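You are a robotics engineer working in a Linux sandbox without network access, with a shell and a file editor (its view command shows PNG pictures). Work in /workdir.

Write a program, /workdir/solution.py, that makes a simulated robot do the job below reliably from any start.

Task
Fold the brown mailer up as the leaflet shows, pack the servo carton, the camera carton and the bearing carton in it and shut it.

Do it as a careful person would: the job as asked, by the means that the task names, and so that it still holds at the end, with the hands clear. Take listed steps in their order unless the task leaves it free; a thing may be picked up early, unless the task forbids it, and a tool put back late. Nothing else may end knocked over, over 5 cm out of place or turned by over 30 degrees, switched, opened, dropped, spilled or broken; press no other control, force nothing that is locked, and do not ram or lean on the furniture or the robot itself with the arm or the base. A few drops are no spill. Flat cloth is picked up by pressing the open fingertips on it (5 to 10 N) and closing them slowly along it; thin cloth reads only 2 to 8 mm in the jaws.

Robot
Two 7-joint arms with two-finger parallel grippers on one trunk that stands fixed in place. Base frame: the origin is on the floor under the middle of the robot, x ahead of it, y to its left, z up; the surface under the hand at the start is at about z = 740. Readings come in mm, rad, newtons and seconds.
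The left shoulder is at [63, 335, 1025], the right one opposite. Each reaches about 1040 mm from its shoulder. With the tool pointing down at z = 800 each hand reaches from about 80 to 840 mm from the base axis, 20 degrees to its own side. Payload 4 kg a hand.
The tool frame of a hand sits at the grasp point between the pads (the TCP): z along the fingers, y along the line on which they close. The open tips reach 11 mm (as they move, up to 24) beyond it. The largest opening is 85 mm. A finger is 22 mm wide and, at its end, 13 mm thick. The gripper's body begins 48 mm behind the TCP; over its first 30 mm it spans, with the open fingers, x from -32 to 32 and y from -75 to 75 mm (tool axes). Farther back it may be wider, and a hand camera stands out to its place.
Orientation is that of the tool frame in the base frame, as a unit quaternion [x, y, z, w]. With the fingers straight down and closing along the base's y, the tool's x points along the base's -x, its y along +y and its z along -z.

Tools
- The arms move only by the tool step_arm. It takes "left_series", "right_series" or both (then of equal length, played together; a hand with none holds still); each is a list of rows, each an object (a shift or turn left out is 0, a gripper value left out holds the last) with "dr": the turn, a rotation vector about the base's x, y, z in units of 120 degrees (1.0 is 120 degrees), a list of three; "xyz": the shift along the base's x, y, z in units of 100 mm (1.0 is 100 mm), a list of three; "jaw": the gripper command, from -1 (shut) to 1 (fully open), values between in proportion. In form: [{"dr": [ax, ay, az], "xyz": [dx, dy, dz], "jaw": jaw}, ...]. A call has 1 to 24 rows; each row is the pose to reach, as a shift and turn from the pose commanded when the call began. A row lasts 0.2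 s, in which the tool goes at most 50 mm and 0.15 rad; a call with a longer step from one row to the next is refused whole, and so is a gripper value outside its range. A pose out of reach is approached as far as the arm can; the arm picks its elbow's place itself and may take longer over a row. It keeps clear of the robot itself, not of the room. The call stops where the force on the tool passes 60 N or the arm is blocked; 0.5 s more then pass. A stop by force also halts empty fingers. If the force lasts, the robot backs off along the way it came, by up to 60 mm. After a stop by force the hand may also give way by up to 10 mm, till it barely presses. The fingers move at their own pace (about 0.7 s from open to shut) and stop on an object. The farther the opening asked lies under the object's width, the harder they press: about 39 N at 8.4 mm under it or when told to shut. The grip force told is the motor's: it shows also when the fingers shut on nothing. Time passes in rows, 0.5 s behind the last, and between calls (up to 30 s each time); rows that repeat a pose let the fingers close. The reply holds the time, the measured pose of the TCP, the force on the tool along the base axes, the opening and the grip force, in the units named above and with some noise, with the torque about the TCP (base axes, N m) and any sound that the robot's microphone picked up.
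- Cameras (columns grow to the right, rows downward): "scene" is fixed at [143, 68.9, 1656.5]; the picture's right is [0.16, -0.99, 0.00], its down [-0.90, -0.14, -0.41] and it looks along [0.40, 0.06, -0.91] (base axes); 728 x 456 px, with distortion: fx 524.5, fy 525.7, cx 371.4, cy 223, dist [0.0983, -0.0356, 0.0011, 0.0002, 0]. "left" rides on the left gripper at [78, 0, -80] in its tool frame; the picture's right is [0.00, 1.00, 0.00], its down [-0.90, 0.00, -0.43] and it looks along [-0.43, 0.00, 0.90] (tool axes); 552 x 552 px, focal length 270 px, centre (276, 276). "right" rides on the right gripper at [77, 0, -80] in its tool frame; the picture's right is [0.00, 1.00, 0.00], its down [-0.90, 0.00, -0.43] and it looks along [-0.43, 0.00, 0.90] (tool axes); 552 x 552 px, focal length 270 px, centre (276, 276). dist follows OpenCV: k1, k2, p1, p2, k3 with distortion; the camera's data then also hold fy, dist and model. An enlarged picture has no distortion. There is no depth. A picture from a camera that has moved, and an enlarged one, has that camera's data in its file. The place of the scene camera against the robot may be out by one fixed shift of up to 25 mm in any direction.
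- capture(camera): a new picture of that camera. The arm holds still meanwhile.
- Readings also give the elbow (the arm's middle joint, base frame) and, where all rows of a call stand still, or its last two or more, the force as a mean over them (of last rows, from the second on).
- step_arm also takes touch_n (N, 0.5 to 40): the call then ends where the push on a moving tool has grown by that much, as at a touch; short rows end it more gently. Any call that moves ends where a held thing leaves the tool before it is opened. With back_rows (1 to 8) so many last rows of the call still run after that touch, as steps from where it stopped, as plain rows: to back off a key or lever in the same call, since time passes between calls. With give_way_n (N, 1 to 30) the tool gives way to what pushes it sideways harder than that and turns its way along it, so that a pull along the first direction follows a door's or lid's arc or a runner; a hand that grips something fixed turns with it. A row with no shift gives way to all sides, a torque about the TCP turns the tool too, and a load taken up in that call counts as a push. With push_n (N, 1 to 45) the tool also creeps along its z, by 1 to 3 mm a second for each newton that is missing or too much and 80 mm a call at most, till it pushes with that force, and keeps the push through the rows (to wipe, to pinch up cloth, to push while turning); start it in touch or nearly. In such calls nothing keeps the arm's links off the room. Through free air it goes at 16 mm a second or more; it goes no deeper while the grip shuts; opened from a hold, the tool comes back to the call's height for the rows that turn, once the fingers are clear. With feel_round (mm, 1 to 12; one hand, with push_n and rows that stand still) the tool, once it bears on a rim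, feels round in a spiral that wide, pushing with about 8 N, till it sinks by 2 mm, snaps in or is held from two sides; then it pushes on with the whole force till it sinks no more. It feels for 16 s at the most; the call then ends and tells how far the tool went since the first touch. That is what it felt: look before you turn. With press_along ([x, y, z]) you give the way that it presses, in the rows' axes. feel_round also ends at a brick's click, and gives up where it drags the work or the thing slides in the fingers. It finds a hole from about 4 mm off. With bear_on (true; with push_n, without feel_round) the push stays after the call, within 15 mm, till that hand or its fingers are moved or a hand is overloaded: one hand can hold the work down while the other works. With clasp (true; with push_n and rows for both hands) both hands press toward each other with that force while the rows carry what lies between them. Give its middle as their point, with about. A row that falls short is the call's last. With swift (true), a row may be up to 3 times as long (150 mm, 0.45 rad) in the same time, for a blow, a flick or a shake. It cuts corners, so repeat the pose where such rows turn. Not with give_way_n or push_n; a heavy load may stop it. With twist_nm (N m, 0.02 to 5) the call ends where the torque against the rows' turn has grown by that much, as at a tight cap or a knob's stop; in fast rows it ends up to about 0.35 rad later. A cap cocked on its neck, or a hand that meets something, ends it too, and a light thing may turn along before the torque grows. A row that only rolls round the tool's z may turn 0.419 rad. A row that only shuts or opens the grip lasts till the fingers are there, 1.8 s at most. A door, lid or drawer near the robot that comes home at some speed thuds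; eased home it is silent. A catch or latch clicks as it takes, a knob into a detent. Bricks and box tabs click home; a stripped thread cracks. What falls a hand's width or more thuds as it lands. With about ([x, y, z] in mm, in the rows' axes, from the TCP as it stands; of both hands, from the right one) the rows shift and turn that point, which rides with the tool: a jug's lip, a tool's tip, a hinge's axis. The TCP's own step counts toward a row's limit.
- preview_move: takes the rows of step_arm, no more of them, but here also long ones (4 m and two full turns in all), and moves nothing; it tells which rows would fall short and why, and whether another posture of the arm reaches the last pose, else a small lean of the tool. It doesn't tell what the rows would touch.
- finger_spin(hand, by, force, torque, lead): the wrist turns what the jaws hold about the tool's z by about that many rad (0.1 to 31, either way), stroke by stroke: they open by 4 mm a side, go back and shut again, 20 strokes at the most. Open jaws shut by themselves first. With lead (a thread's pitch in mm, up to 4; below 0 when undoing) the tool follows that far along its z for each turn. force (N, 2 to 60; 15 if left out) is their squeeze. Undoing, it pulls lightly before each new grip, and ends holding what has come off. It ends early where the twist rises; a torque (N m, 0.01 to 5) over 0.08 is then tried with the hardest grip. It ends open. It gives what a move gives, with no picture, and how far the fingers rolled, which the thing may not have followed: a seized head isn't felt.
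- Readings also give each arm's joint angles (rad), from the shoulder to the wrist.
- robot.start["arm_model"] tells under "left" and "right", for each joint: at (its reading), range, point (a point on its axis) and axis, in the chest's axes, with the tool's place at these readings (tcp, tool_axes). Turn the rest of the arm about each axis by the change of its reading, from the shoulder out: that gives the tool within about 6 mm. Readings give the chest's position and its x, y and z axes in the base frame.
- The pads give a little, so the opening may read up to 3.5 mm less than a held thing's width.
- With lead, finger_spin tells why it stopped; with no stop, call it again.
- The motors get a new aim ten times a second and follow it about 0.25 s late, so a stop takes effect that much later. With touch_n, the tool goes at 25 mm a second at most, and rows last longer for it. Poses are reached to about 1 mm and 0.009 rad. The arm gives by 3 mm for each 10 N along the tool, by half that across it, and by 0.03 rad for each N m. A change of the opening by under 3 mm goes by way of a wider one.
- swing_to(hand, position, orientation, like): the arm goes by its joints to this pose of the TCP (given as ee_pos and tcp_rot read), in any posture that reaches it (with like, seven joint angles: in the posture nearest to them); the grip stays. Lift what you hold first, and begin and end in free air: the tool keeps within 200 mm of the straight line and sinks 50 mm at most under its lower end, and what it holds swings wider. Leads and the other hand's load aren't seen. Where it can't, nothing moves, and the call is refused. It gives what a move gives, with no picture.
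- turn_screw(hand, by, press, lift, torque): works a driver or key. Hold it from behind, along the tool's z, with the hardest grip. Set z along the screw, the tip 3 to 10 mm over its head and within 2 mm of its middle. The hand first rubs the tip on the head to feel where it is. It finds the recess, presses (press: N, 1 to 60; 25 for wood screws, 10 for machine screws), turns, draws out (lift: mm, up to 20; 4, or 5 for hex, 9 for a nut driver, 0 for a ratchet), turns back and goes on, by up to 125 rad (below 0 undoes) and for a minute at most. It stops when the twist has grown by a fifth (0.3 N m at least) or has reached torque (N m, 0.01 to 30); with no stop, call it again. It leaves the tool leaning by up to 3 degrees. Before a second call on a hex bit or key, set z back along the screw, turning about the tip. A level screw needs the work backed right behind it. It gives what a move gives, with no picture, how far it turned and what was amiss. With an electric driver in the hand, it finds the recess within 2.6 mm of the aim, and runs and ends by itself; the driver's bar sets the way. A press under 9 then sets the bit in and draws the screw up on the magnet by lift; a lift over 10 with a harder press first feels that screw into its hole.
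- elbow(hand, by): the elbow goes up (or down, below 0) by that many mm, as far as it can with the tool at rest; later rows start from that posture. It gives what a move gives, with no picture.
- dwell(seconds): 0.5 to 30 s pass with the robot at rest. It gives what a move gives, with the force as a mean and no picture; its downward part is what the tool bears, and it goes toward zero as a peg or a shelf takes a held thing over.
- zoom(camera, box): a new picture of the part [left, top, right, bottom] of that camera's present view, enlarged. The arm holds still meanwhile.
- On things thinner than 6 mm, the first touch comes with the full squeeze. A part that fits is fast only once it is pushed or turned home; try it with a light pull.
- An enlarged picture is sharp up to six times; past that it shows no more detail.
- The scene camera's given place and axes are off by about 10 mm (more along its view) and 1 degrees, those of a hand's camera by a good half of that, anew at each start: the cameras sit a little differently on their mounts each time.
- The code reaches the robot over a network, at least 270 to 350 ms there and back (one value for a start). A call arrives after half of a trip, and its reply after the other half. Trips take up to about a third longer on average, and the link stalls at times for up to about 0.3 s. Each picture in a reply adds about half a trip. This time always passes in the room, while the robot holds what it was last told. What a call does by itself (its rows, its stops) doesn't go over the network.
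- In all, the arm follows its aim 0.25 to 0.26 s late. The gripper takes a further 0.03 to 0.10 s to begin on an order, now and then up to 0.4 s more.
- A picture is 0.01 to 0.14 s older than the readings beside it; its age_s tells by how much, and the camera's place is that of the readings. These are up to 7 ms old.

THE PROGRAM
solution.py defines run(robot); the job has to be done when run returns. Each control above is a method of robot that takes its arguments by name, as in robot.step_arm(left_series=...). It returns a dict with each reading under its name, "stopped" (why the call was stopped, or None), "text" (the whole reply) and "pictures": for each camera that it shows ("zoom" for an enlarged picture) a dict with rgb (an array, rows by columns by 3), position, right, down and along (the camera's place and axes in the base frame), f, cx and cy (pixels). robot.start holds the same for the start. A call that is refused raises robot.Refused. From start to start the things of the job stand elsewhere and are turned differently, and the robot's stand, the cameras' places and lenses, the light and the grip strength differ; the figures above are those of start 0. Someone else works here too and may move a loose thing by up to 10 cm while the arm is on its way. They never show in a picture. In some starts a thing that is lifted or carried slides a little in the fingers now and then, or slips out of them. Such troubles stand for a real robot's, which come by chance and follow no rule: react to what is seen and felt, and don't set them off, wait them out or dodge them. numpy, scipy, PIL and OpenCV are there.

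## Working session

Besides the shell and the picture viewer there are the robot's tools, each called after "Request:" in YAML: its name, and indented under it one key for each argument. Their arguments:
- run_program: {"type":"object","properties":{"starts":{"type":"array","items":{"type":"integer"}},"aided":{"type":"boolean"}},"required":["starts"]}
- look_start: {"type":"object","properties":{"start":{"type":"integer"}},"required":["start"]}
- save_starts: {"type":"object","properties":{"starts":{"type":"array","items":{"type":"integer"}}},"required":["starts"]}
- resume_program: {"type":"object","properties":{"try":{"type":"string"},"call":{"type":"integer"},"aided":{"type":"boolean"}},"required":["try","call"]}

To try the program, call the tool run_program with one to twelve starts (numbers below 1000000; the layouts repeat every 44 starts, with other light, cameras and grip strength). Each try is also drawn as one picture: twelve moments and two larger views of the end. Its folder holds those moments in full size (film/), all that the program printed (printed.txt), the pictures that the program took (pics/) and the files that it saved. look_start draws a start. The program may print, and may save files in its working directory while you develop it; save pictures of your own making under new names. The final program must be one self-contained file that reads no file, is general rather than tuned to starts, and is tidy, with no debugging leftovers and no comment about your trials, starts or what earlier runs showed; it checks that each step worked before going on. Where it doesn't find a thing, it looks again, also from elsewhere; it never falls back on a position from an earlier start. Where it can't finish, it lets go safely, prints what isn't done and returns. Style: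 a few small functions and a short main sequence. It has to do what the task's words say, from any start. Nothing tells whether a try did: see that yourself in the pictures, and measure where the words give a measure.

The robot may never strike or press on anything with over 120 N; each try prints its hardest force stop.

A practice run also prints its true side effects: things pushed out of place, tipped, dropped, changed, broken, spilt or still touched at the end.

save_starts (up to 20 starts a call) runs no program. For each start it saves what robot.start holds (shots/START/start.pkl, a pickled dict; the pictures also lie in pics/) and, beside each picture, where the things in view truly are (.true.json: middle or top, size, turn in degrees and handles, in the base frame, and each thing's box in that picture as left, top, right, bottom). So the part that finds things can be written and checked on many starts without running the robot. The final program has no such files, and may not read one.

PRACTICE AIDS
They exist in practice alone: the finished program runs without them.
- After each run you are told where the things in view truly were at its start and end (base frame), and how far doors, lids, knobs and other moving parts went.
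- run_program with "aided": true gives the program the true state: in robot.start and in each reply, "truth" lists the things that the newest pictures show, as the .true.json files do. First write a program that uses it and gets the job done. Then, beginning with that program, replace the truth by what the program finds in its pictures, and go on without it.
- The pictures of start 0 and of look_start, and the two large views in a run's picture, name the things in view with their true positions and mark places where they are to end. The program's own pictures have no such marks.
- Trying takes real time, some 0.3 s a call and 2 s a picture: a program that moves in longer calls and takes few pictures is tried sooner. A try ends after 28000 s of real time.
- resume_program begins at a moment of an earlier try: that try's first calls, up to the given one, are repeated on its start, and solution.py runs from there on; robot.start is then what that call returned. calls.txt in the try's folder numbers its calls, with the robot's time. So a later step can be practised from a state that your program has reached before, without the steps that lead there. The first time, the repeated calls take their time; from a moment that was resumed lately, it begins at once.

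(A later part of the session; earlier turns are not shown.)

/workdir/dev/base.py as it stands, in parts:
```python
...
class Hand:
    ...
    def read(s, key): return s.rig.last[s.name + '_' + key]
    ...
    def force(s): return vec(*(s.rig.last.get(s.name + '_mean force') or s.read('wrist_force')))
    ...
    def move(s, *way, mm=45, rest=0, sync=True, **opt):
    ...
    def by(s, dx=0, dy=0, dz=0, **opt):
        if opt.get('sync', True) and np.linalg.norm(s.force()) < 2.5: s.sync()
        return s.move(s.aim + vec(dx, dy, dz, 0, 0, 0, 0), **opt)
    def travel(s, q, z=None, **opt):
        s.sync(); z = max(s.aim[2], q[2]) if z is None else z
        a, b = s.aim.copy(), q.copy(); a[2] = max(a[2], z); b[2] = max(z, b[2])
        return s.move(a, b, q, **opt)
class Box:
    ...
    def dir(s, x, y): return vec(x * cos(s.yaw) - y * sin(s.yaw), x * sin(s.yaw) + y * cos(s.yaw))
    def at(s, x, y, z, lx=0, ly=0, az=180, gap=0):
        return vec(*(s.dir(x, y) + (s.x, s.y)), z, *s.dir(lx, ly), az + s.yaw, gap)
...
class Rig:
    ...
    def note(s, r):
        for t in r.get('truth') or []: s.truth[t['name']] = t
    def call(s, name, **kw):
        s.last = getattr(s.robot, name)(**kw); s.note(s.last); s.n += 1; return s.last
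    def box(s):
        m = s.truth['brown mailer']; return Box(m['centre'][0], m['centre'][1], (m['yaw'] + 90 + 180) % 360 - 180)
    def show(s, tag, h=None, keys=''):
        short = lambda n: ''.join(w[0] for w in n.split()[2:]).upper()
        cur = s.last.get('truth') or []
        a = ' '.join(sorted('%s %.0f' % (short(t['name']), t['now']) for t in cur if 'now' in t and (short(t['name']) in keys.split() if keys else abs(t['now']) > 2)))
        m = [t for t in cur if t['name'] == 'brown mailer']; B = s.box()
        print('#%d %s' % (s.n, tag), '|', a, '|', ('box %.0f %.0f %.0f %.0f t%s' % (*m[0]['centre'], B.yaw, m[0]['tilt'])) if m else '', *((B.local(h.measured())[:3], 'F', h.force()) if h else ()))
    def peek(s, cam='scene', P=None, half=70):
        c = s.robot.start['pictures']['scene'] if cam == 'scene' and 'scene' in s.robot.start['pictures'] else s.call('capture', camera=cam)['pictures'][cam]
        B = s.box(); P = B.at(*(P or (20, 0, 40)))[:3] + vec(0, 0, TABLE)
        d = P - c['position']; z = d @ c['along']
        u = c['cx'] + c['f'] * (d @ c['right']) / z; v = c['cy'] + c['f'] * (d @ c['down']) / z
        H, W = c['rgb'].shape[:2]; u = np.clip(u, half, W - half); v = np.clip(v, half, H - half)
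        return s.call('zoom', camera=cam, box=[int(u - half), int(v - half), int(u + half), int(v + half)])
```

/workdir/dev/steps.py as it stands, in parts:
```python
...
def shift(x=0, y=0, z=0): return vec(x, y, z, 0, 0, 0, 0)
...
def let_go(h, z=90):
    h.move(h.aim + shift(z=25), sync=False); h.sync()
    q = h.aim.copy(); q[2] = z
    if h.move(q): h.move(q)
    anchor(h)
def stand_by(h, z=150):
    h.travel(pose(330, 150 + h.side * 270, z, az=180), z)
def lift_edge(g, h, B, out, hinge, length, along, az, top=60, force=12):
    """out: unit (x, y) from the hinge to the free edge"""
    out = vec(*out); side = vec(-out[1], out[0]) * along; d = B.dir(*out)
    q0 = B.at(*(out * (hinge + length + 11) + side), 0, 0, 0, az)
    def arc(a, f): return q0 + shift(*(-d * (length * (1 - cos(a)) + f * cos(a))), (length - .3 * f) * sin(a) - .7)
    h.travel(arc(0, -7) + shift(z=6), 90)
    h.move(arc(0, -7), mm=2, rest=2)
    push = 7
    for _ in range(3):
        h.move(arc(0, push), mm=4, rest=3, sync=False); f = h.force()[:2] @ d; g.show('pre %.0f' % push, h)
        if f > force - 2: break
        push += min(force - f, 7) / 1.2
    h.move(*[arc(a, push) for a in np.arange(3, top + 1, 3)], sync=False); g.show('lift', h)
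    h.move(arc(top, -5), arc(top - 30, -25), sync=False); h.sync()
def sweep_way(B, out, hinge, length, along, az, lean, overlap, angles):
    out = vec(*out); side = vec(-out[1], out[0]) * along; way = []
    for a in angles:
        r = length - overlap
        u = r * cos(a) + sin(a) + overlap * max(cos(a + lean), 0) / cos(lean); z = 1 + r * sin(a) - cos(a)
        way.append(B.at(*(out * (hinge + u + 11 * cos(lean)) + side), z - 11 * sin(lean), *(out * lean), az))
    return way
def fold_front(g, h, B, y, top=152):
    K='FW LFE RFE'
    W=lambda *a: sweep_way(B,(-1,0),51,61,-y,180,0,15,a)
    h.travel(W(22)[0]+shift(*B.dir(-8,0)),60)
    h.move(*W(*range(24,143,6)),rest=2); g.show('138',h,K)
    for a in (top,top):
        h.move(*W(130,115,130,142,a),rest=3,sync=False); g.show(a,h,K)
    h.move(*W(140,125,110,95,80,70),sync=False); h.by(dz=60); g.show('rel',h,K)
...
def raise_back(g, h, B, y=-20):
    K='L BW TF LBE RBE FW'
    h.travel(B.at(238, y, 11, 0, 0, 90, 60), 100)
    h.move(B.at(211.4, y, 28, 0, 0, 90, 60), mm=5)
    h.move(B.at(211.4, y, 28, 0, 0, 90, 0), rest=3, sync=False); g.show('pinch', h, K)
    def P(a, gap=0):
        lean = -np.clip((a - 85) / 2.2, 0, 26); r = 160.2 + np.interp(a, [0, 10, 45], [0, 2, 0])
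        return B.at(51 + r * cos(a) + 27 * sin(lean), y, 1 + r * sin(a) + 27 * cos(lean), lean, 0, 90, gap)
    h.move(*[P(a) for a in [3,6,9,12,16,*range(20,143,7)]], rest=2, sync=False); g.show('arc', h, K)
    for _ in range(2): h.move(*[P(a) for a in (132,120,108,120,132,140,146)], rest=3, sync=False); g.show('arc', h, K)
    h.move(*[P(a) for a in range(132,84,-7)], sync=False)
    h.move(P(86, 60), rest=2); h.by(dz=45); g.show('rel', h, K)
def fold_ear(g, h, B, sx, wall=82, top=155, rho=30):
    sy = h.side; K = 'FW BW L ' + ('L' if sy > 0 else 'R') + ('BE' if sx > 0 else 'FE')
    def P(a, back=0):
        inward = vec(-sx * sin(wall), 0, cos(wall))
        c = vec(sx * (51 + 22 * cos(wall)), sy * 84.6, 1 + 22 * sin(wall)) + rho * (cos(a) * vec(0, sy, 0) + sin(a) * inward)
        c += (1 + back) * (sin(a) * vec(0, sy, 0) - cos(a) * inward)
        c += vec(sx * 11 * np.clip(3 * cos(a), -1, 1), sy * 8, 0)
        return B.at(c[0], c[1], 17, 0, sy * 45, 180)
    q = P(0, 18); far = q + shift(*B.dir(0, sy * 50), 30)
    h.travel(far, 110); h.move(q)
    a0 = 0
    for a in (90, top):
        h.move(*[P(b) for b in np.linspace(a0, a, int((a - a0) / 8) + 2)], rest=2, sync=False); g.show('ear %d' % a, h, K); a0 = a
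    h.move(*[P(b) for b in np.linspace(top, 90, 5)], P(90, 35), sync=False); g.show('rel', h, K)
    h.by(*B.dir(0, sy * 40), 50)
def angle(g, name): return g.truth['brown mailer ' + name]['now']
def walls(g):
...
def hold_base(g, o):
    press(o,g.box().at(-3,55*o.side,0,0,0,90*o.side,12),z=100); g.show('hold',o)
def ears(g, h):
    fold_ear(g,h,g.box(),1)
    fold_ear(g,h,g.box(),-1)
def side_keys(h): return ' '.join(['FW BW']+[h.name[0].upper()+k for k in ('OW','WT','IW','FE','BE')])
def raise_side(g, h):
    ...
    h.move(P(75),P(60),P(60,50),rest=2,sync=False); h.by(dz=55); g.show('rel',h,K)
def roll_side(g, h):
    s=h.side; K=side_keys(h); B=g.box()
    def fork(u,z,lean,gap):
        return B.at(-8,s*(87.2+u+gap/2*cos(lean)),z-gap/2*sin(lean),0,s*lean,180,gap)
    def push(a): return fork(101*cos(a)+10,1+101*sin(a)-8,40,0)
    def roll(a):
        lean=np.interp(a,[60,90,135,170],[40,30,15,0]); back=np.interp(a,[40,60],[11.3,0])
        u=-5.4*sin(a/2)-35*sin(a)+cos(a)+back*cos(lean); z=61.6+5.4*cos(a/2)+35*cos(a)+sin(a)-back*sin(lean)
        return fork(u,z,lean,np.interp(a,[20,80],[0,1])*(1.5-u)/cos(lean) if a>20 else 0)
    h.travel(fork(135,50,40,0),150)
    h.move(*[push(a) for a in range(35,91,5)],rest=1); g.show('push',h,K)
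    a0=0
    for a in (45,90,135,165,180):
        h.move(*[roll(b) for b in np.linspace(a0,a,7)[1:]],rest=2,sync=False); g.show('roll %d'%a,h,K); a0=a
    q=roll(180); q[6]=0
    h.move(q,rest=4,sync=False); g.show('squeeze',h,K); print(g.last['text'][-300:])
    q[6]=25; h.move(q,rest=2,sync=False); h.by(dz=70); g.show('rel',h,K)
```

Request:
run_program:
  starts: [21]
  aided: true

```text
start 21: the program crashed; ended at 327 s after 120 calls; force stops 0; side effects: spares mailer is still touched; picture: runs/031_start21/film.png
truly, at the start (base frame, mm): brown mailer middle [456.0, 126.0, 741.0], turned -92.0 degrees; servo carton middle [515.0, -161.0, 750.0], turned 57.0 degrees; brown mailer inside top [460.0, 126.0, 742.0], turned -92.0 degrees; camera carton middle [593.0, -195.0, 748.0], turned -164.0 degrees; bearing carton middle [414.0, -190.0, 748.0], turned 55.0 degrees; brown mailer left back ear middle [539.0, 230.0, 741.0], turned to 0.0 degrees (shut 90.0, open 0.0); brown mailer back wall middle [538.0, 124.0, 741.0], turned to -0.0 degrees (shut 90.0, open 0.0); brown mailer left outer wall middle [459.0, 244.0, 741.0], turned to -0.0 degrees (shut 90.0, open 0.0); brown mailer left wall top middle [460.0, 277.0, 741.0], turned to -0.0 degrees (shut 90.0, open 0.0); brown mailer left lid wing middle [621.0, 221.0, 741.0], turned to 0.0 degrees (shut 90.0, open 0.0); brown mailer lid middle [618.0, 122.0, 741.0], turned to -0.0 degrees (shut 90.0, open 0.0); blue plug middle [578.0, -385.0, 745.0], turned -90.0 degrees; brown mailer left inner wall middle [461.0, 309.0, 741.0], turned to -0.0 degrees (shut 90.0, open 0.0); brown mailer left front ear middle [379.0, 235.0, 741.0], turned to -0.0 degrees (shut 90.0, open 0.0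); blue lead middle [471.0, -415.0, 742.0]; brown mailer front wall middle [375.0, 128.0, 741.0], turned to 0.0 degrees (shut 90.0, open 0.0)
truly, at the end (base frame, mm): brown mailer middle [418.0, 152.0, 741.0], turned -91.0 degrees; servo carton middle [515.0, -161.0, 750.0], turned 57.0 degrees; brown mailer inside top [422.0, 152.0, 742.0], turned -91.0 degrees; camera carton middle [593.0, -195.0, 748.0], turned -164.0 degrees; bearing carton middle [414.0, -190.0, 748.0], turned 55.0 degrees; brown mailer left front ear middle [381.0, 241.0, 775.0], turned to 80.3 degrees (shut 90.0, open 0.0); brown mailer left back ear middle [461.0, 240.0, 776.0], turned to 77.5 degrees (shut 90.0, open 0.0); brown mailer left outer wall middle [421.0, 270.0, 742.0], turned to 1.0 degrees (shut 90.0, open 0.0); brown mailer front wall middle [358.0, 153.0, 770.0], turned to 72.4 degrees (shut 90.0, open 0.0); brown mailer back wall middle [480.0, 151.0, 770.0], turned to 69.3 degrees (shut 90.0, open 0.0); brown mailer right inner wall middle [416.0, 6.0, 814.0], turned to 24.5 degrees (shut 90.0, open 0.0); brown mailer left wall top middle [421.0, 303.0, 742.0], turned to -0.5 degrees (shut 90.0, open 0.0); brown mailer right lid wing middle [506.0, 51.0, 845.0], turned to 0.1 degrees (shut 90.0, open 0.0); brown mailer right wall top middle [416.0, 19.0, 785.0], turned to 1.4 degrees (shut 90.0, open 0.0); brown mailer left inner wall middle [422.0, 335.0, 743.0], turned to 0.6 degrees (shut 90.0, open 0.0); brown mailer left lid wing middle [510.0, 250.0, 845.0], turned to 0.0 degrees (shut 90.0, open 0.0)
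truly, parts that move: brown mailer left back ear turns from 90 (shut) to 0 (open) degrees: 0 at the start, -1 to 146.8 on the way, 77.5 at the end; brown mailer back wall turns from 90 (shut) to 0 (open) degrees: -0 at the start, -0.1 to 134.9 on the way, 69.3 at the end; brown mailer left outer wall turns from 90 (shut) to 0 (open) degrees: -0 at the start, -0.1 to 1.6 on the way, 1 at the end; brown mailer left wall top turns from 90 (shut) to 0 (open) degrees: -0 at the start, -0.8 to -0 on the way, -0.5 at the end; brown mailer left lid wing turns from 90 (shut) to 0 (open) degrees: 0 at the start, 0 to 0.1 on the way, 0 at the end; brown mailer lid turns from 90 (shut) to 0 (open) degrees: -0 at the start, -0.1 to 12.2 on the way, 0.9 at the end; brown mailer left inner wall turns from 90 (shut) to 0 (open) degrees: -0 at the start, -0 to 0.9 on the way, 0.6 at the end; brown mailer left front ear turns from 90 (shut) to 0 (open) degrees: -0 at the start, -7.9 to 151.6 on the way, 80.3 at the end
 0. ]
#94 hold | BW 71 FW 71 LBE 78 LFE 80 | box 417 153 741 0 t0 [-3.5 55.6  2.4] F [-4.9  2.3 24.5]
#97 ear 90 | BW 84 FW 71 RBE 88 | box 417 152 741 -1 t0 [ 27.1 -92.2  16.9] F [-0.2 -0.7  0.3]
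#98 ear 155 | BW 70 FW 71 RBE 148 | box 417 152 741 -1 t0 [ 31.2 -64.4  16.7] F [-0.4 -0.8  0.2]
#99 rel | BW 69 FW 71 RBE 78 | box 417 152 741 -1 t0 [  26.8 -126.6   16.7] F [-0.2  0.1  0. ]
#103 ear 90 | BW 69 FW 87 RFE 85 | box 418 152 741 -1 t0 [-26.2 -94.1  17.1] F [-0.2 -0.2 -0.1]
#104 ear 155 | BW 69 FW 73 RFE 150 | box 418 152 741 -1 t0 [-31.5 -66.7  17.5] F [ 0.1 -0.4  0. ]
#105 rel | BW 69 FW 72 RFE 79 | box 418 152 741 -1 t0 [ -26.3 -129.2   17.5] F [0.5 0.1 0.6]
#110 pre 7 | BW 69 FW 72 LBE 78 LFE 80 | box 418 152 741 -1 t0 [ -24.  -222.8    0. ] F [  0.9 -12.8   3.4]
#111 lift | BW 69 FW 72 LBE 78 LFE 80 RBE 78 RFE 79 RIW 60 RWT 5 | box 418 153 741 -1 t0 [ -24.6 -190.5   53.6] F [-3.  -4.3  8.2]
#112 lifted | BW 69 FW 72 RIW 27 ROW 0 RWT 1 | box 418 153 741 -1 t0 [ -24.4 -236.6   33.2] F [ 0.1 -0.9 -0.4]
#116 pinch | BW 69 FW 72 RBE 78 RFE 79 RIW 72 ROW 7 RWT 12 | box 418 152 741 -1 t0 [  -9.2 -152.1   33.8] F [ 0.2 -2.3  1. ]
#117 up | BW 69 FW 72 RBE 89 RFE 89 RIW 2 ROW 90 RWT -3 | box 418 152 743 -1 t1 [ -9.8 -86.2  95.3] F [ 0.7 -0.7 -6.3]
#119 rel | BW 69 FW 72 RIW 24 RWT 1 | box 418 152 741 -1 t0 [  -9.6 -117.6  142.6] F [ 0.   0.5 -0.4]
Traceback (most recent call last):
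  File "solution.py", line 241, in run
    roll_side(g,R)
    ~~~~~~~~~^^^^^
  File "solution.py", line 227, in roll_side
    h.travel(fork(135,50,40,0),150)
    ~~~~~~~~^^^^^^^^^^^^^^^^^^^^^^^
  File "solution.py", line 61, in travel
    s.sync(); z = max(s.aim[2], q[2]) if z is None else z
    ~~~~~~^^
  File "solution.py", line 30, in sync
    def sync(s): s.aim = s.measured()
                         ~~~~~~~~~~^^
  File "solution.py", line 25, in measured
    p, R = s.tcp(); up = -R[:, 2]
           ~~~~~^^
  File "solution.py", line 22, in tcp
    def tcp(s): return vec(*s.read('ee_pos')), Rot.from_quat(s.read('tcp_rot')).as_matrix()
                            ~~~~~~^^^^^^^^^^
  File "solution.py", line 21, in read
    def read(s, key): return s.rig.last[s.name + '_' + key]
                             ~~~~~~~~~~^^^^^^^^^^^^^^^^^^^^
KeyError: 'right_ee_pos'
```

```bash
cd /workdir; python3 - <<'EOF'
s=open('dev/base.py').read()
s=s.replace("s.last = getattr(s.robot, name)(**kw); s.note(s.last); s.n += 1; return s.last","r = getattr(s.robot, name)(**kw); s.note(r); s.n += 1\n        if 'left_ee_pos' in r: s.last = r\n        return r")
open('dev/base.py','w').write(s)
EOF
cat > dev/e8.py <<'EOF'
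def run(robot):
    g=Rig(robot); L,R=g.left,g.right; g.show('start')
    if angle(g,'front wall')<40: return
    roll_side(g,R)
    g.peek('right')
EOF
dev/mk e8; head -36 runs/031_start21/printed.txt | cut -c1-130 | grep -v pre
```

```text
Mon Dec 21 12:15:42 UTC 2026
#11 lift | FW 54 | box 462 125 741 0 t0 [-98.  -25.   49.2] F [-6.7 -1.   4.3]
#12 holder | FW 23 | box 462 125 741 0 t0 [29.8 19.5  0.9] F [-0.7  2.9 27.1]
#18 hold | FW 23 | box 461 125 741 0 t0 [  2.  180.5   1.3] F [-3.3 -0.5 23.1]
#20 138 | FW 135 LFE 0 RFE -0 | box 465 125 741 1 t0 [-32.7 -44.   33. ] F [-0.9  0.2  2.4]
#21 152 | FW 143 LFE -8 RFE -8 | box 465 125 741 1 t0 [-28.1 -44.3  27.8] F [-6.9 -2.   9.6]
#22 152 | FW 143 LFE -8 RFE -8 | box 465 125 741 1 t0 [-28.1 -44.5  27.7] F [-5.3 -2.6  9.2]
#24 rel | FW 81 LFE -1 RFE -1 | box 465 125 741 1 t0 [-88.7 -43.7 104.9] F [-0.4  0.2  0.6]
#32 pinch | FW 90 | box 463 125 741 1 t0 [-51.1 -34.5  42.3] F [0.3 0.  0.4]
#33 carried | FW 90 | box 413 150 741 0 t0 [-51.8 -34.5  42. ] F [ 0.6  0.1 -0.4]
#39 hold | FW 81 | box 413 149 741 0 t0 [ 5.4 -8.3  1.2] F [-4.7 -6.1 24.4]
#44 lift | FW 81 TF 21 | box 413 150 741 0 t0 [246.3  10.3  45.8] F [-0.9 -0.9 -0.6]
#45 holder | FW 81 TF 21 | box 413 150 741 0 t0 [ 5.3 -8.6  1.1] F [-5.3 -6.4 29. ]
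#54 hold | FW 81 | box 413 150 741 0 t0 [   0.6 -181.4    3.8] F [-3.3 -4.3 23.8]
#58 pinch | BW -0 L 0 LBE 0 RBE 0 TF 90 | box 412 151 741 0 t0 [212.  -21.   29.5] F [-0.3 -0.1  3.5]
#60 arc | BW 135 FW 81 L 7 RBE 0 TF -27 | box 414 151 741 0 t0 [-82.4 -22.4 130.9] F [-0.8 -3.2  2.2]
#61 arc | FW 81 L 12 RBE -3 TF -34 | box 415 151 741 0 t0 [-94.7 -21.8 115. ] F [ 1.  -3.9  1.4]
#62 arc | FW 81 L 12 RBE -4 TF -35 | box 415 151 741 0 t0 [-95.1 -21.9 114.3] F [-0.  -3.8  1.4]
#65 rel | BW 77 FW 80 L 1 RBE -1 TF -0 | box 416 151 742 0 t0 [ 59.  -21.3 232.5] F [-0.4  0.7  0.3]
#73 hold | BW 77 FW 80 | box 416 151 741 0 t0 [ -2.7 -55.3   1.9] F [-5.  -7.5 23. ]
#76 ear 90 | BW 86 FW 80 LBE 86 | box 416 152 741 0 t0 [25.1 93.6 16.6] F [ 0.3  0.5 -0. ]
#77 ear 155 | BW 72 FW 80 LBE 147 | box 416 152 741 0 t0 [30.1 65.4 16. ] F [-0.4  0.6  0.4]
#78 rel | BW 71 FW 80 LBE 78 | box 416 152 741 0 t0 [ 24.7 129.   16.5] F [-0.4  0.7 -0.9]
#82 ear 90 | BW 71 FW 86 LFE 89 | box 417 153 741 0 t0 [-26.2  91.9  16.8] F [-0.1  0.8  0.3]
#83 ear 155 | BW 71 FW 71 LFE 152 | box 417 153 741 0 t0 [-31.5  64.3  17.3] F [ 0.2  0.1 -0.1]
#84 rel | BW 71 FW 71 LFE 81 | box 417 153 741 0 t0 [-27.4 126.8  17.7] F [ 0.1 -0.1 -0.3]
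SHORT right [413.   95.4  27.7   0.2  -0.  -90.1  12. ] [ -0.7   0.4 -15.8   0.   -0.   -0.1   0. ]
#94 hold | BW 71 FW 71 LBE 78 LFE 80 | box 417 153 741 0 t0 [-3.5 55.6  2.4] F [-4.9  2.3 24.5]
#97 ear 90 | BW 84 FW 71 RBE 88 | box 417 152 741 -1 t0 [ 27.1 -92.2  16.9] F [-0.2 -0.7  0.3]
#98 ear 155 | BW 70 FW 71 RBE 148 | box 417 152 741 -1 t0 [ 31.2 -64.4  16.7] F [-0.4 -0.8  0.2]
#99 rel | BW 69 FW 71 RBE 78 | box 417 152 741 -1 t0 [  26.8 -126.6   16.7] F [-0.2  0.1  0. ]
#103 ear 90 | BW 69 FW 87 RFE 85 | box 418 152 741 -1 t0 [-26.2 -94.1  17.1] F [-0.2 -0.2 -0.1]
#104 ear 155 | BW 69 FW 73 RFE 150 | box 418 152 741 -1 t0 [-31.5 -66.7  17.5] F [ 0.1 -0.4  0. ]
```

Request:
resume_program:
  try: "031_start21"
  call: 119
  aided: true

```text
start 21: the program ran to its end; ended at 348 s after 12 calls; force stops 0; side effects: spares mailer is still touched; picture: runs/032_start21/film.png
truly, at the start (base frame, mm): brown mailer middle [456.0, 126.0, 741.0], turned -92.0 degrees; servo carton middle [515.0, -161.0, 750.0], turned 57.0 degrees; brown mailer inside top [460.0, 126.0, 742.0], turned -92.0 degrees; camera carton middle [593.0, -195.0, 748.0], turned -164.0 degrees; bearing carton middle [414.0, -190.0, 748.0], turned 55.0 degrees; brown mailer left back ear middle [539.0, 230.0, 741.0], turned to 0.0 degrees (shut 90.0, open 0.0); brown mailer back wall middle [538.0, 124.0, 741.0], turned to -0.0 degrees (shut 90.0, open 0.0); brown mailer left outer wall middle [459.0, 244.0, 741.0], turned to -0.0 degrees (shut 90.0, open 0.0); brown mailer left wall top middle [460.0, 277.0, 741.0], turned to -0.0 degrees (shut 90.0, open 0.0); brown mailer left lid wing middle [621.0, 221.0, 741.0], turned to 0.0 degrees (shut 90.0, open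 0.0); brown mailer lid middle [618.0, 122.0, 741.0], turned to -0.0 degrees (shut 90.0, open 0.0); blue plug middle [578.0, -385.0, 745.0], turned -90.0 degrees; brown mailer left inner wall middle [461.0, 309.0, 741.0], turned to -0.0 degrees (shut 90.0, open 0.0); brown mailer left front ear middle [379.0, 235.0, 741.0], turned to -0.0 degrees (shut 90.0, open 0.0); blue lead middle [471.0, -415.0, 742.0]; brown mailer front wall middle [375.0, 128.0, 741.0], turned to 0.0 degrees (shut 90.0, open 0.0)
truly, at the end (base frame, mm): brown mailer middle [419.0, 152.0, 741.0], turned -91.0 degrees; servo carton middle [515.0, -161.0, 750.0], turned 57.0 degrees; brown mailer inside top [423.0, 152.0, 742.0], turned -91.0 degrees; camera carton middle [593.0, -195.0, 748.0], turned -164.0 degrees; bearing carton middle [414.0, -190.0, 748.0], turned 55.0 degrees; brown mailer left front ear middle [382.0, 240.0, 775.0], turned to 80.8 degrees (shut 90.0, open 0.0); brown mailer right inner wall middle [417.0, 48.0, 811.0], turned to 71.1 degrees (shut 90.0, open 0.0); brown mailer left back ear middle [462.0, 240.0, 776.0], turned to 77.4 degrees (shut 90.0, open 0.0); brown mailer left outer wall middle [421.0, 269.0, 742.0], turned to 0.7 degrees (shut 90.0, open 0.0); brown mailer front wall middle [359.0, 153.0, 770.0], turned to 72.6 degrees (shut 90.0, open 0.0); brown mailer right wall top middle [417.0, 25.0, 790.0], turned to 22.1 degrees (shut 90.0, open 0.0); brown mailer back wall middle [482.0, 151.0, 769.0], turned to 68.0 degrees (shut 90.0, open 0.0); brown mailer right front ear middle [379.0, 65.0, 775.0], turned to 81.4 degrees (shut 90.0, open 0.0); brown mailer right back ear middle [459.0, 62.0, 776.0], turned to 76.2 degrees (shut 90.0, open 0.0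); brown mailer left wall top middle [421.0, 302.0, 742.0], turned to -0.4 degrees (shut 90.0, open 0.0); brown mailer right outer wall middle [417.0, 45.0, 765.0], turned to 49.8 degrees (shut 90.0, open 0.0)
truly, parts that move: brown mailer left back ear turns from 90 (shut) to 0 (open) degrees: 0 at the start, -1 to 146.1 on the way, 77.4 at the end; brown mailer back wall turns from 90 (shut) to 0 (open) degrees: -0 at the start, -0.1 to 134.8 on the way, 68 at the end; brown mailer left outer wall turns from 90 (shut) to 0 (open) degrees: -0 at the start, -0.1 to 2.1 on the way, 0.7 at the end; brown mailer left wall top turns from 90 (shut) to 0 (open) degrees: -0 at the start, -0.8 to -0 on the way, -0.4 at the end; brown mailer left lid wing turns from 90 (shut) to 0 (open) degrees: 0 at the start, 0 to 0.5 on the way, 0.4 at the end; brown mailer lid turns from 90 (shut) to 0 (open) degrees: -0 at the start, -0 to 12.3 on the way, 0.6 at the end; brown mailer left inner wall turns from 90 (shut) to 0 (open) degrees: -0 at the start, -0 to 0.9 on the way, 0.6 at the end; brown mailer left front ear turns from 90 (shut) to 0 (open) degrees: -0 at the start, -8.8 to 153.5 on the way, 80.8 at the end
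#0 start | BW 69 FW 72 LBE 78 LFE 81 RIW 25 | box 419 152 741 -1 t0
#2 push | BW 69 FW 72 RBE 83 RFE 83 RIW 34 ROW 74 RWT 4 | box 419 152 741 -1 t0 [ -6.5 -97.8  94.2] F [-0.7 -1.3  0.8]
#3 roll 45 | BW 69 FW 72 RBE 88 RFE 88 RIW 46 ROW 87 RWT 7 | box 419 152 741 -1 t0 [ -6.6 -72.6  83.4] F [-0.4 -0.6  1. ]
#4 roll 90 | BW 68 FW 72 RBE 97 RFE 99 RIW 75 ROW 93 RWT 13 | box 419 152 741 -1 t0 [ -6.5 -68.5  55.5] F [-0.4 -0.4  1.1]
#5 roll 135 | BW 68 FW 72 RBE 89 RFE 89 RIW 126 ROW 90 RWT 9 | box 419 152 741 -1 t0 [ -6.6 -73.4  35.3] F [-0.8  0.7  1.6]
#6 roll 165 | BW 68 FW 72 RBE 90 RFE 90 RIW 124 ROW 90 RWT 32 | box 419 152 741 -1 t0 [ -6.4 -77.6  31.2] F [0.8 4.7 3.8]
#7 roll 180 | BW 68 FW 72 RBE 90 RFE 90 RIW 122 ROW 90 RWT 44 | box 419 152 741 -1 t0 [ -6.5 -81.   31.1] F [-1.4  5.3  5.1]
#8 squeeze | BW 68 FW 72 RBE 90 RFE 90 RIW 122 ROW 90 RWT 46 | box 419 152 741 -1 t0 [ -6.5 -81.4  30.8] F [-0.6  5.   5.2]
p_force: 25.1
right_joint angles: [0.677, 0.827, -0.297, 1.51, 0.297, 0.846, 2.047]
right_elbow: [305.9, -142.4, 1311.1]
right joints allow a turn about the tool's z of: [6.109, -1.571]
chest position: [-0.5, -0.0, 1024.9]
chest axes: [[1.0, 0.0, 0.0005], [0.0, 1.0, 0.0001], [-0.0005, -0.0001, 1.0]]
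#10 rel | BW 68 FW 73 RBE 76 RFE 81 RIW 71 ROW 50 RWT 22 | box 419 152 741 -1 t0 [ -6.6 -83.9  97. ] F [ 0.2 -0.3  0.4]
```

```bash
cd /workdir; cat > dev/e9.py <<'EOF'
def run(robot):
    g=Rig(robot); L,h=g.left,g.right; B=g.box(); B.x+=3; y=-45
    W=lambda *a: sweep_way(B,(-1,0),51,61,-y,180,0,15,a)
    def A(): return '%.1f/%.0f' % (angle(g,'front wall'), angle(g,'left front ear'))
    def stroke(top,wait=0,tag=''):
        h.move(*W(*range(60,top,8),top),rest=2,sync=False)
        if wait: g.call('dwell',seconds=wait)
        a=A(); f=h.force()
        h.move(*W(*range(top,55,-10),50),rest=2,sync=False); print(tag,top,wait,a,f,'->',A())
    h.travel(W(22)[0]+shift(*B.dir(-8,0)),60); h.move(*W(*range(24,61,6)))
    for i in range(4): stroke(138)
    stroke(138,25)
    g.call('dwell',seconds=30); print('waited',A())
    stroke(138)
    for i in range(4): stroke(138)
    h.by(dz=60); h.travel(B.at(-25,y,50),90)
    h.move(B.at(-62,y,50),rest=2,mm=5); a=A(); h.move(B.at(-25,y,50),rest=1); print('out',a,'->',A())
    h.travel(W(50)[0],90)
    stroke(94); stroke(94); stroke(105)
    stroke(152); stroke(165); stroke(180); stroke(180,10)
EOF
dev/mk e9
```

```text
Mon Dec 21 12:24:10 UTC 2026
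```

Request:
resume_program:
  try: "031_start21"
  call: 18
  aided: true

```text
start 21: the program ran to its end; ended at 237 s after 44 calls; force stops 0; side effects: spares mailer left inner is still touched; picture: runs/033_start21/film.png
truly, at the start (base frame, mm): brown mailer middle [456.0, 126.0, 741.0], turned -92.0 degrees; servo carton middle [515.0, -161.0, 750.0], turned 57.0 degrees; brown mailer inside top [460.0, 126.0, 742.0], turned -92.0 degrees; camera carton middle [593.0, -195.0, 748.0], turned -164.0 degrees; bearing carton middle [414.0, -190.0, 748.0], turned 55.0 degrees; brown mailer left back ear middle [539.0, 230.0, 741.0], turned to 0.0 degrees (shut 90.0, open 0.0); brown mailer back wall middle [538.0, 124.0, 741.0], turned to -0.0 degrees (shut 90.0, open 0.0); brown mailer left outer wall middle [459.0, 244.0, 741.0], turned to -0.0 degrees (shut 90.0, open 0.0); brown mailer left wall top middle [460.0, 277.0, 741.0], turned to -0.0 degrees (shut 90.0, open 0.0); brown mailer left lid wing middle [621.0, 221.0, 741.0], turned to 0.0 degrees (shut 90.0, open 0.0); brown mailer lid middle [618.0, 122.0, 741.0], turned to -0.0 degrees (shut 90.0, open 0.0); blue plug middle [578.0, -385.0, 745.0], turned -90.0 degrees; brown mailer left inner wall middle [461.0, 309.0, 741.0], turned to -0.0 degrees (shut 90.0, open 0.0); brown mailer left front ear middle [379.0, 235.0, 741.0], turned to -0.0 degrees (shut 90.0, open 0.0); blue lead middle [471.0, -415.0, 742.0]; brown mailer front wall middle [375.0, 128.0, 741.0], turned to 0.0 degrees (shut 90.0, open 0.0)
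truly, at the end (base frame, mm): brown mailer middle [468.0, 126.0, 741.0], turned -89.0 degrees; servo carton middle [515.0, -161.0, 750.0], turned 57.0 degrees; brown mailer inside top [472.0, 126.0, 743.0], turned -89.0 degrees; camera carton middle [593.0, -195.0, 748.0], turned -164.0 degrees; bearing carton middle [414.0, -190.0, 748.0], turned 55.0 degrees; brown mailer left inner wall middle [465.0, 309.0, 741.0], turned to 0.9 degrees (shut 90.0, open 0.0); brown mailer left wall top middle [465.0, 276.0, 741.0], turned to -0.8 degrees (shut 90.0, open 0.0); brown mailer left outer wall middle [466.0, 243.0, 741.0], turned to -0.0 degrees (shut 90.0, open 0.0); brown mailer right front ear middle [407.0, 25.0, 772.0], turned to -45.1 degrees (shut 90.0, open 0.0); brown mailer front wall middle [421.0, 125.0, 771.0], turned to 98.7 degrees (shut 90.0, open 0.0); brown mailer left front ear middle [404.0, 225.0, 772.0], turned to -45.1 degrees (shut 90.0, open 0.0); brown mailer left back ear middle [546.0, 234.0, 741.0], turned to 0.0 degrees (shut 90.0, open 0.0); pin cap middle [460.0, 418.0, 752.0], turned 90.0 degrees; pin cap middle [395.0, 418.0, 752.0], turned 90.0 degrees; brown mailer right outer wall middle [470.0, 8.0, 741.0], turned to 0.0 degrees (shut 90.0, open 0.0); brown mailer right wall top middle [470.0, -25.0, 741.0], turned to -0.0 degrees (shut 90.0, open 0.0)
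truly, parts that move: brown mailer left back ear turns from 90 (shut) to 0 (open) degrees: 0 at the start, 0 to 0.1 on the way, 0 at the end; brown mailer back wall turns from 90 (shut) to 0 (open) degrees: -0 at the start, -0 to 0.1 on the way, 0 at the end; brown mailer left outer wall turns from 90 (shut) to 0 (open) degrees: -0 at the start, -0.1 to -0 on the way, -0 at the end; brown mailer left wall top turns from 90 (shut) to 0 (open) degrees: -0 at the start, -0.9 to -0 on the way, -0.8 at the end; brown mailer left lid wing turns from 90 (shut) to 0 (open) degrees: 0 at the start, 0 to 0 on the way, 0 at the end; brown mailer lid turns from 90 (shut) to 0 (open) degrees: -0 at the start, -0 to -0 on the way, -0 at the end; brown mailer left inner wall turns from 90 (shut) to 0 (open) degrees: -0 at the start, -0 to 0.9 on the way, 0.9 at the end; brown mailer left front ear turns from 90 (shut) to 0 (open) degrees: -0 at the start, -79.4 to -0 on the way, -45.1 at the end
 138 0 136.5/-1 [-1.7  0.7  2.5] -> 71.5/-1
 138 0 136.5/-1 [-1.5 -0.3  2.3] -> 75.6/-1
 138 0 136.1/-1 [-1.3  1.   1.7] -> 77.7/-1
 138 0 136.6/-1 [-1.5  1.2  1.6] -> 79.2/-1
 138 25 136.7/-1 [-0.9  0.6  2. ] -> 81.3/-1
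waited 81.3/-1
 138 0 136.8/-1 [-0.9  0.6  2.3] -> 81.3/-1
 138 0 136.6/-1 [-1.1  0.9  1.7] -> 81.3/-1
 138 0 137.3/-2 [-1.4  0.4  2.3] -> 81.5/-1
 138 0 136.6/-1 [-0.9  0.3  2.7] -> 81.5/-1
 138 0 136.6/-1 [-1.7  0.9  1.2] -> 81.5/-1
out 63.4/-1 -> 65.3/-1
 94 0 92.0/-1 [0.  0.  0.4] -> 81.5/-1
 94 0 92.4/-1 [-0.7 -0.1 -0.5] -> 81.5/-1
 105 0 102.6/-1 [-0.6  0.1  0.3] -> 81.5/-1
 152 0 144.1/-9 [-6.2 -2.7 10.2] -> 83.9/-1
 165 0 147.8/-16 [-7.8 -5.7 20.9] -> 86.1/-7
 180 0 152.0/-26 [-15.3 -11.1  35.8] -> 89.3/-17
 180 10 164.7/-79 [-4.5 -3.4 18. ] -> 98.7/-45
```

```bash
cd /workdir; python3 - <<'EOF'
s=open('dev/steps.py').read()
s=s.replace("for a in (top,top):\n        h.move(*W(130,115,130,142,a),rest=3,sync=False); g.show(a,h,K)","h.move(*W(144,top),sync=False); g.call('dwell',seconds=15); g.show(top,h,K)")
s=s.replace('''    h.move(*[P(a) for a in [3,6,9,12,16,*range(20,143,7)]], rest=2, sync=False); g.show('arc', h, K)
    for _ in range(2): h.move(*[P(a) for a in (132,120,108,120,132,140,146)], rest=3, sync=False); g.show('arc', h, K)
''','''    h.move(*[P(a) for a in [3,6,9,12,16,*range(20,143,7),144,149]], sync=False); g.call('dwell',seconds=20); g.show('arc', h, K)
''')
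s=s.replace('''    a0 = 0
    for a in (90, top):
        h.move(*[P(b) for b in np.linspace(a0, a, int((a - a0) / 8) + 2)], rest=2, sync=False); g.show('ear %d' % a, h, K); a0 = a
''','''    h.move(*[P(b) for b in np.linspace(0, top, 20)], sync=False); g.call('dwell', seconds=8); g.show('ear', h, K)
''')
s=s.replace("def side_keys","""def square(g, h):
    s=h.side; B=g.box(); K='FW BW L'
    P=lambda x,y,z: B.at(x,s*y,z,0,s*45,180)
    h.travel(P(-88,72,40),90); h.move(P(-61,72,40),mm=6,rest=1); g.show('front',h,K)
    h.move(P(-88,72,40),P(-88,170,70),P(125,190,110),P(125,112,110)); g.show('behind',h,K)
    h.move(P(54,112,110),mm=10,rest=1); g.show('back',h,K)
    h.move(P(100,112,110),P(100,190,110),mm=15); g.show('rel',h,K)
def side_keys""")
s=s.replace("""    h.move(q,rest=4,sync=False); g.show('squeeze',h,K); print(g.last['text'][-300:])
    q[6]=25; h.move(q,rest=2,sync=False); h.by(dz=70); g.show('rel',h,K)
""","""    h.move(q,rest=4,sync=False); g.show('squeeze',h,K); print(h.read('opening'),h.read('grip_force'))
""")
s=s.replace("def lift_edge(g, h, B, out, hinge, length, along, az, top=60, force=12)","def lift_edge(g, h, B, out, hinge, length, along, az, top=60, force=14)")
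open('dev/steps.py','w').write(s)
s=open('dev/base.py').read()
s=s.replace("        if 'left_ee_pos' in r: s.last = r\n","        if 'left_ee_pos' in r: s.last = r\n        for l in r['text'].split('\\n'):\n            if 'sound' in l or 'click' in l or 'thud' in l: print('HEARD', s.n, l[:120])\n")
open('dev/base.py','w').write(s)
EOF
cat > dev/e7.py <<'EOF'
def run(robot):
    g=Rig(robot); L,R=g.left,g.right
    if not walls(g): return
    hold_base(g,R); ears(g,L); let_go(R,100); stand_by(R)
    hold_base(g,L); ears(g,R); square(g,R)
    raise_side(g,R)
    roll_side(g,R); K=side_keys(R)
    R.by(dz=-10,sync=False,mm=2,rest=2); g.show('down',R,K); print(R.read('opening'),R.read('grip_force'))
    q=R.aim.copy(); q[6]=25; R.move(q,rest=2,sync=False); R.by(dz=70); g.show('rel',R,K)
    g.peek('right')
EOF
dev/mk e7
```

```text
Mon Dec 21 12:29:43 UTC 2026
```

Request:
run_program:
  starts: [21]
  aided: true

```text
start 21: the program ran to its end; ended at 419 s after 137 calls; force stops 0; side effects: spares mailer is still touched; picture: runs/034_start21/film.png
truly, at the start (base frame, mm): brown mailer middle [456.0, 126.0, 741.0], turned -92.0 degrees; servo carton middle [515.0, -161.0, 750.0], turned 57.0 degrees; brown mailer inside top [460.0, 126.0, 742.0], turned -92.0 degrees; camera carton middle [593.0, -195.0, 748.0], turned -164.0 degrees; bearing carton middle [414.0, -190.0, 748.0], turned 55.0 degrees; brown mailer left back ear middle [539.0, 230.0, 741.0], turned to 0.0 degrees (shut 90.0, open 0.0); brown mailer back wall middle [538.0, 124.0, 741.0], turned to -0.0 degrees (shut 90.0, open 0.0); brown mailer left outer wall middle [459.0, 244.0, 741.0], turned to -0.0 degrees (shut 90.0, open 0.0); brown mailer left wall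 top middle [460.0, 277.0, 741.0], turned to -0.0 degrees (shut 90.0, open 0.0); brown mailer left lid wing middle [621.0, 221.0, 741.0], turned to 0.0 degrees (shut 90.0, open 0.0); brown mailer lid middle [618.0, 122.0, 741.0], turned to -0.0 degrees (shut 90.0, open 0.0); blue plug middle [578.0, -385.0, 745.0], turned -90.0 degrees; brown mailer left inner wall middle [461.0, 309.0, 741.0], turned to -0.0 degrees (shut 90.0, open 0.0); brown mailer left front ear middle [379.0, 235.0, 741.0], turned to -0.0 degrees (shut 90.0, open 0.0); blue lead middle [471.0, -415.0, 742.0]; brown mailer front wall middle [375.0, 128.0, 741.0], turned to 0.0 degrees (shut 90.0, open 0.0)
truly, at the end (base frame, mm): brown mailer middle [416.0, 151.0, 741.0], turned -90.0 degrees; servo carton middle [515.0, -161.0, 750.0], turned 57.0 degrees; brown mailer inside top [420.0, 151.0, 742.0], turned -90.0 degrees; camera carton middle [593.0, -195.0, 748.0], turned -164.0 degrees; bearing carton middle [414.0, -190.0, 748.0], turned 55.0 degrees; brown mailer left front ear middle [381.0, 234.0, 774.0], turned to 90.8 degrees (shut 90.0, open 0.0); brown mailer right inner wall middle [417.0, 50.0, 808.0], turned to 71.7 degrees (shut 90.0, open 0.0); brown mailer left back ear middle [451.0, 236.0, 774.0], turned to 86.6 degrees (shut 90.0, open 0.0); brown mailer left outer wall middle [416.0, 268.0, 742.0], turned to 0.8 degrees (shut 90.0, open 0.0); brown mailer right wall top middle [417.0, 25.0, 791.0], turned to 29.5 degrees (shut 90.0, open 0.0); brown mailer right lid wing middle [484.0, 52.0, 851.0], turned to 9.4 degrees (shut 90.0, open 0.0); brown mailer front wall middle [360.0, 150.0, 771.0], turned to 79.5 degrees (shut 90.0, open 0.0); brown mailer right front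 ear middle [382.0, 65.0, 774.0], turned to 86.8 degrees (shut 90.0, open 0.0); brown mailer back wall middle [473.0, 151.0, 771.0], turned to 79.1 degrees (shut 90.0, open 0.0); brown mailer right back ear middle [452.0, 66.0, 774.0], turned to 87.2 degrees (shut 90.0, open 0.0); brown mailer right outer wall middle [417.0, 44.0, 765.0], turned to 50.8 degrees (shut 90.0, open 0.0)
truly, parts that move: brown mailer left back ear turns from 90 (shut) to 0 (open) degrees: 0 at the start, -1.1 to 146.3 on the way, 86.6 at the end; brown mailer back wall turns from 90 (shut) to 0 (open) degrees: -0 at the start, -0.1 to 86.9 on the way, 79.1 at the end; brown mailer left outer wall turns from 90 (shut) to 0 (open) degrees: -0 at the start, -0.1 to 2 on the way, 0.8 at the end; brown mailer left wall top turns from 90 (shut) to 0 (open) degrees: -0 at the start, -0.8 to -0 on the way, -0.3 at the end; brown mailer left lid wing turns from 90 (shut) to 0 (open) degrees: 0 at the start, 0 to 0 on the way, 0 at the end; brown mailer lid turns from 90 (shut) to 0 (open) degrees: -0 at the start, -0.1 to 15.4 on the way, 1.7 at the end; brown mailer left inner wall turns from 90 (shut) to 0 (open) degrees: -0 at the start, -0.1 to 0.9 on the way, 0.5 at the end; brown mailer left front ear turns from 90 (shut) to 0 (open) degrees: -0 at the start, -18 to 153.5 on the way, 90.8 at the end
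1 741 1 t0 [ 29.4 -65.4  17.2] F [-0.3 -0.5  0.2]
#99 rel | BW 74 FW 79 RBE 88 | box 414 151 741 1 t0 [  24.4 -127.4   16. ] F [1.1 0.1 0.2]
#104 ear | BW 74 FW 79 RFE 147 | box 415 151 741 1 t0 [-29.4 -66.3  19. ] F [ 0.6 -0.5  0.2]
#105 rel | BW 74 FW 78 RFE 87 | box 415 151 741 0 t0 [ -23.7 -128.3   18.7] F [ 0.2 -1.2 -0.5]
#108 front | BW 74 FW 92 | box 415 151 741 0 t0 [-61.5 -73.7  39.5] F [-0.8 -0.8 -0.6]
#109 behind | BW 74 FW 88 L 3 | box 415 151 741 0 t0 [ 125.1 -110.4  110.4] F [-0.3  1.1  0. ]
#110 back | BW 87 FW 88 L 2 | box 415 151 741 0 t0 [  54.  -112.8  109.7] F [ 2.2 -0.2  1.3]
#111 rel | BW 82 FW 88 L 2 | box 415 151 741 0 t0 [  99.8 -190.7  110.3] F [-0.5  0.1 -0.1]
#115 pre 7 | BW 82 FW 88 LBE 87 LFE 91 | box 415 151 741 0 t0 [ -24.1 -223.2   -0.2] F [ -0.3 -12.8   5. ]
#116 lift | BW 82 FW 88 LBE 87 LFE 91 RFE 87 RIW 58 RWT 6 | box 415 151 741 0 t0 [ -24.2 -191.1   53.3] F [-3.5 -5.   7.6]
#117 lifted | BW 82 FW 88 RIW 25 RWT -0 | box 415 151 741 0 t0 [ -24.4 -235.7   34.3] F [-1.3 -0.3 -0.5]
#121 pinch | BW 82 FW 88 RBE 88 RFE 87 RIW 71 ROW 7 RWT 12 | box 416 151 741 0 t0 [ -10.5 -152.5   33.3] F [ 0.1 -2.2  0.4]
#122 up | BW 82 FW 88 RBE 89 RFE 89 RIW 3 ROW 88 RWT -3 | box 416 151 743 0 t2 [ -9.9 -87.3  94.7] F [-1.  -0.8 -6.2]
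#124 rel | BW 82 FW 88 RIW 24 RWT 1 | box 416 151 741 0 t0 [  -9.7 -118.2  142.9] F [ 0.9  0.4 -0.5]
#126 push | BW 82 FW 87 RBE 88 RFE 88 RIW 32 ROW 76 RWT 3 | box 416 151 741 0 t0 [ -7.8 -97.4  94.8] F [ 0.  -0.6  0.1]
#127 roll 45 | BW 82 FW 87 RBE 89 RFE 89 RIW 44 ROW 88 RWT 6 | box 416 151 741 0 t0 [ -7.8 -71.7  84.1] F [ 0.  -0.1  0.6]
#128 roll 90 | BW 79 FW 80 RBE 120 RFE 123 RIW 61 ROW 96 RWT 21 | box 416 151 741 0 t0 [ -7.2 -67.8  57.8] F [-0.6 -4.   3.4]
#129 roll 135 | BW 78 FW 79 RBE 89 RFE 89 RIW 112 ROW 90 RWT 21 | box 416 151 741 0 t0 [ -7.2 -72.4  36.7] F [ 0.1 -0.1  1.8]
#130 roll 165 | BW 78 FW 79 RBE 90 RFE 90 RIW 126 ROW 90 RWT 35 | box 416 151 741 0 t0 [ -7.6 -79.2  29.7] F [-0.6 -0.5  3.2]
#131 roll 180 | BW 78 FW 79 RBE 90 RFE 90 RIW 124 ROW 90 RWT 55 | box 416 151 741 0 t0 [ -7.7 -84.8  27.6] F [1.7 1.2 3. ]
#132 squeeze | BW 79 FW 79 RBE 90 RFE 90 RIW 124 ROW 90 RWT 56 | box 416 151 741 0 t0 [ -7.8 -84.8  27.6] F [1.7 1.  2.6]
7.4 22.6
#133 down | BW 79 FW 79 RBE 90 RFE 90 RIW 122 ROW 90 RWT 57 | box 416 151 741 0 t0 [ -7.7 -84.8  27.4] F [-0.9 -3.5 19.9]
7.4 22.6
#135 rel | BW 79 FW 80 RBE 87 RFE 87 RIW 72 ROW 51 RWT 30 | box 416 151 741 0 t0 [ -8.3 -85.9  85.8] F [-0.4 -0.3 -0.7]
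```

```bash
cd /workdir; python3 - <<'EOF'
s=open('dev/steps.py').read()
s=s.replace("def roll_side(g, h):","def roll_side(g, h, again=False):")
s=s.replace("""    h.travel(fork(135,50,40,0),150)
    h.move(*[push(a) for a in range(35,91,5)],rest=1); g.show('push',h,K)
    a0=0
    for a in (45,90,135,165,180):
""","""    if again:
        h.travel(roll(90)+shift(*B.dir(0,s*50),10),130); h.move(roll(90)+shift(*B.dir(0,s*20),5),roll(90),mm=6,rest=1); g.show('fork',h,K)
    else:
        h.travel(fork(135,50,40,0),150)
        h.move(*[push(a) for a in range(35,91,5)],rest=1); g.show('push',h,K)
    a0=90 if again else 0
    for a in (135,165,180) if again else (45,90,135,165,180):
""")
s=s.replace("def square(","""def unclamp(g, h):
    q=h.aim.copy(); q[6]=30; h.move(q,rest=2,sync=False); h.by(*g.box().dir(0,h.side*10),70); g.show('rel',h,side_keys(h))
def square(""")
open('dev/steps.py','w').write(s)
EOF
cat > dev/e8.py <<'EOF'
def run(robot):
    g=Rig(robot); L,R=g.left,g.right; g.show('start')
    if angle(g,'front wall')<40: return
    R.travel(g.box().at(-90,-150,120,0,-45),130)
    square(g,R)
    roll_side(g,R,True); g.call('dwell',seconds=8); g.peek('right',(0,-84,50),60); unclamp(g,R)
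    roll_side(g,R,True); g.call('dwell',seconds=8); unclamp(g,R)
    g.peek('right',(0,-84,50),90)
EOF
dev/mk e8
```

```text
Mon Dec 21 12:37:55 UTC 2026
```

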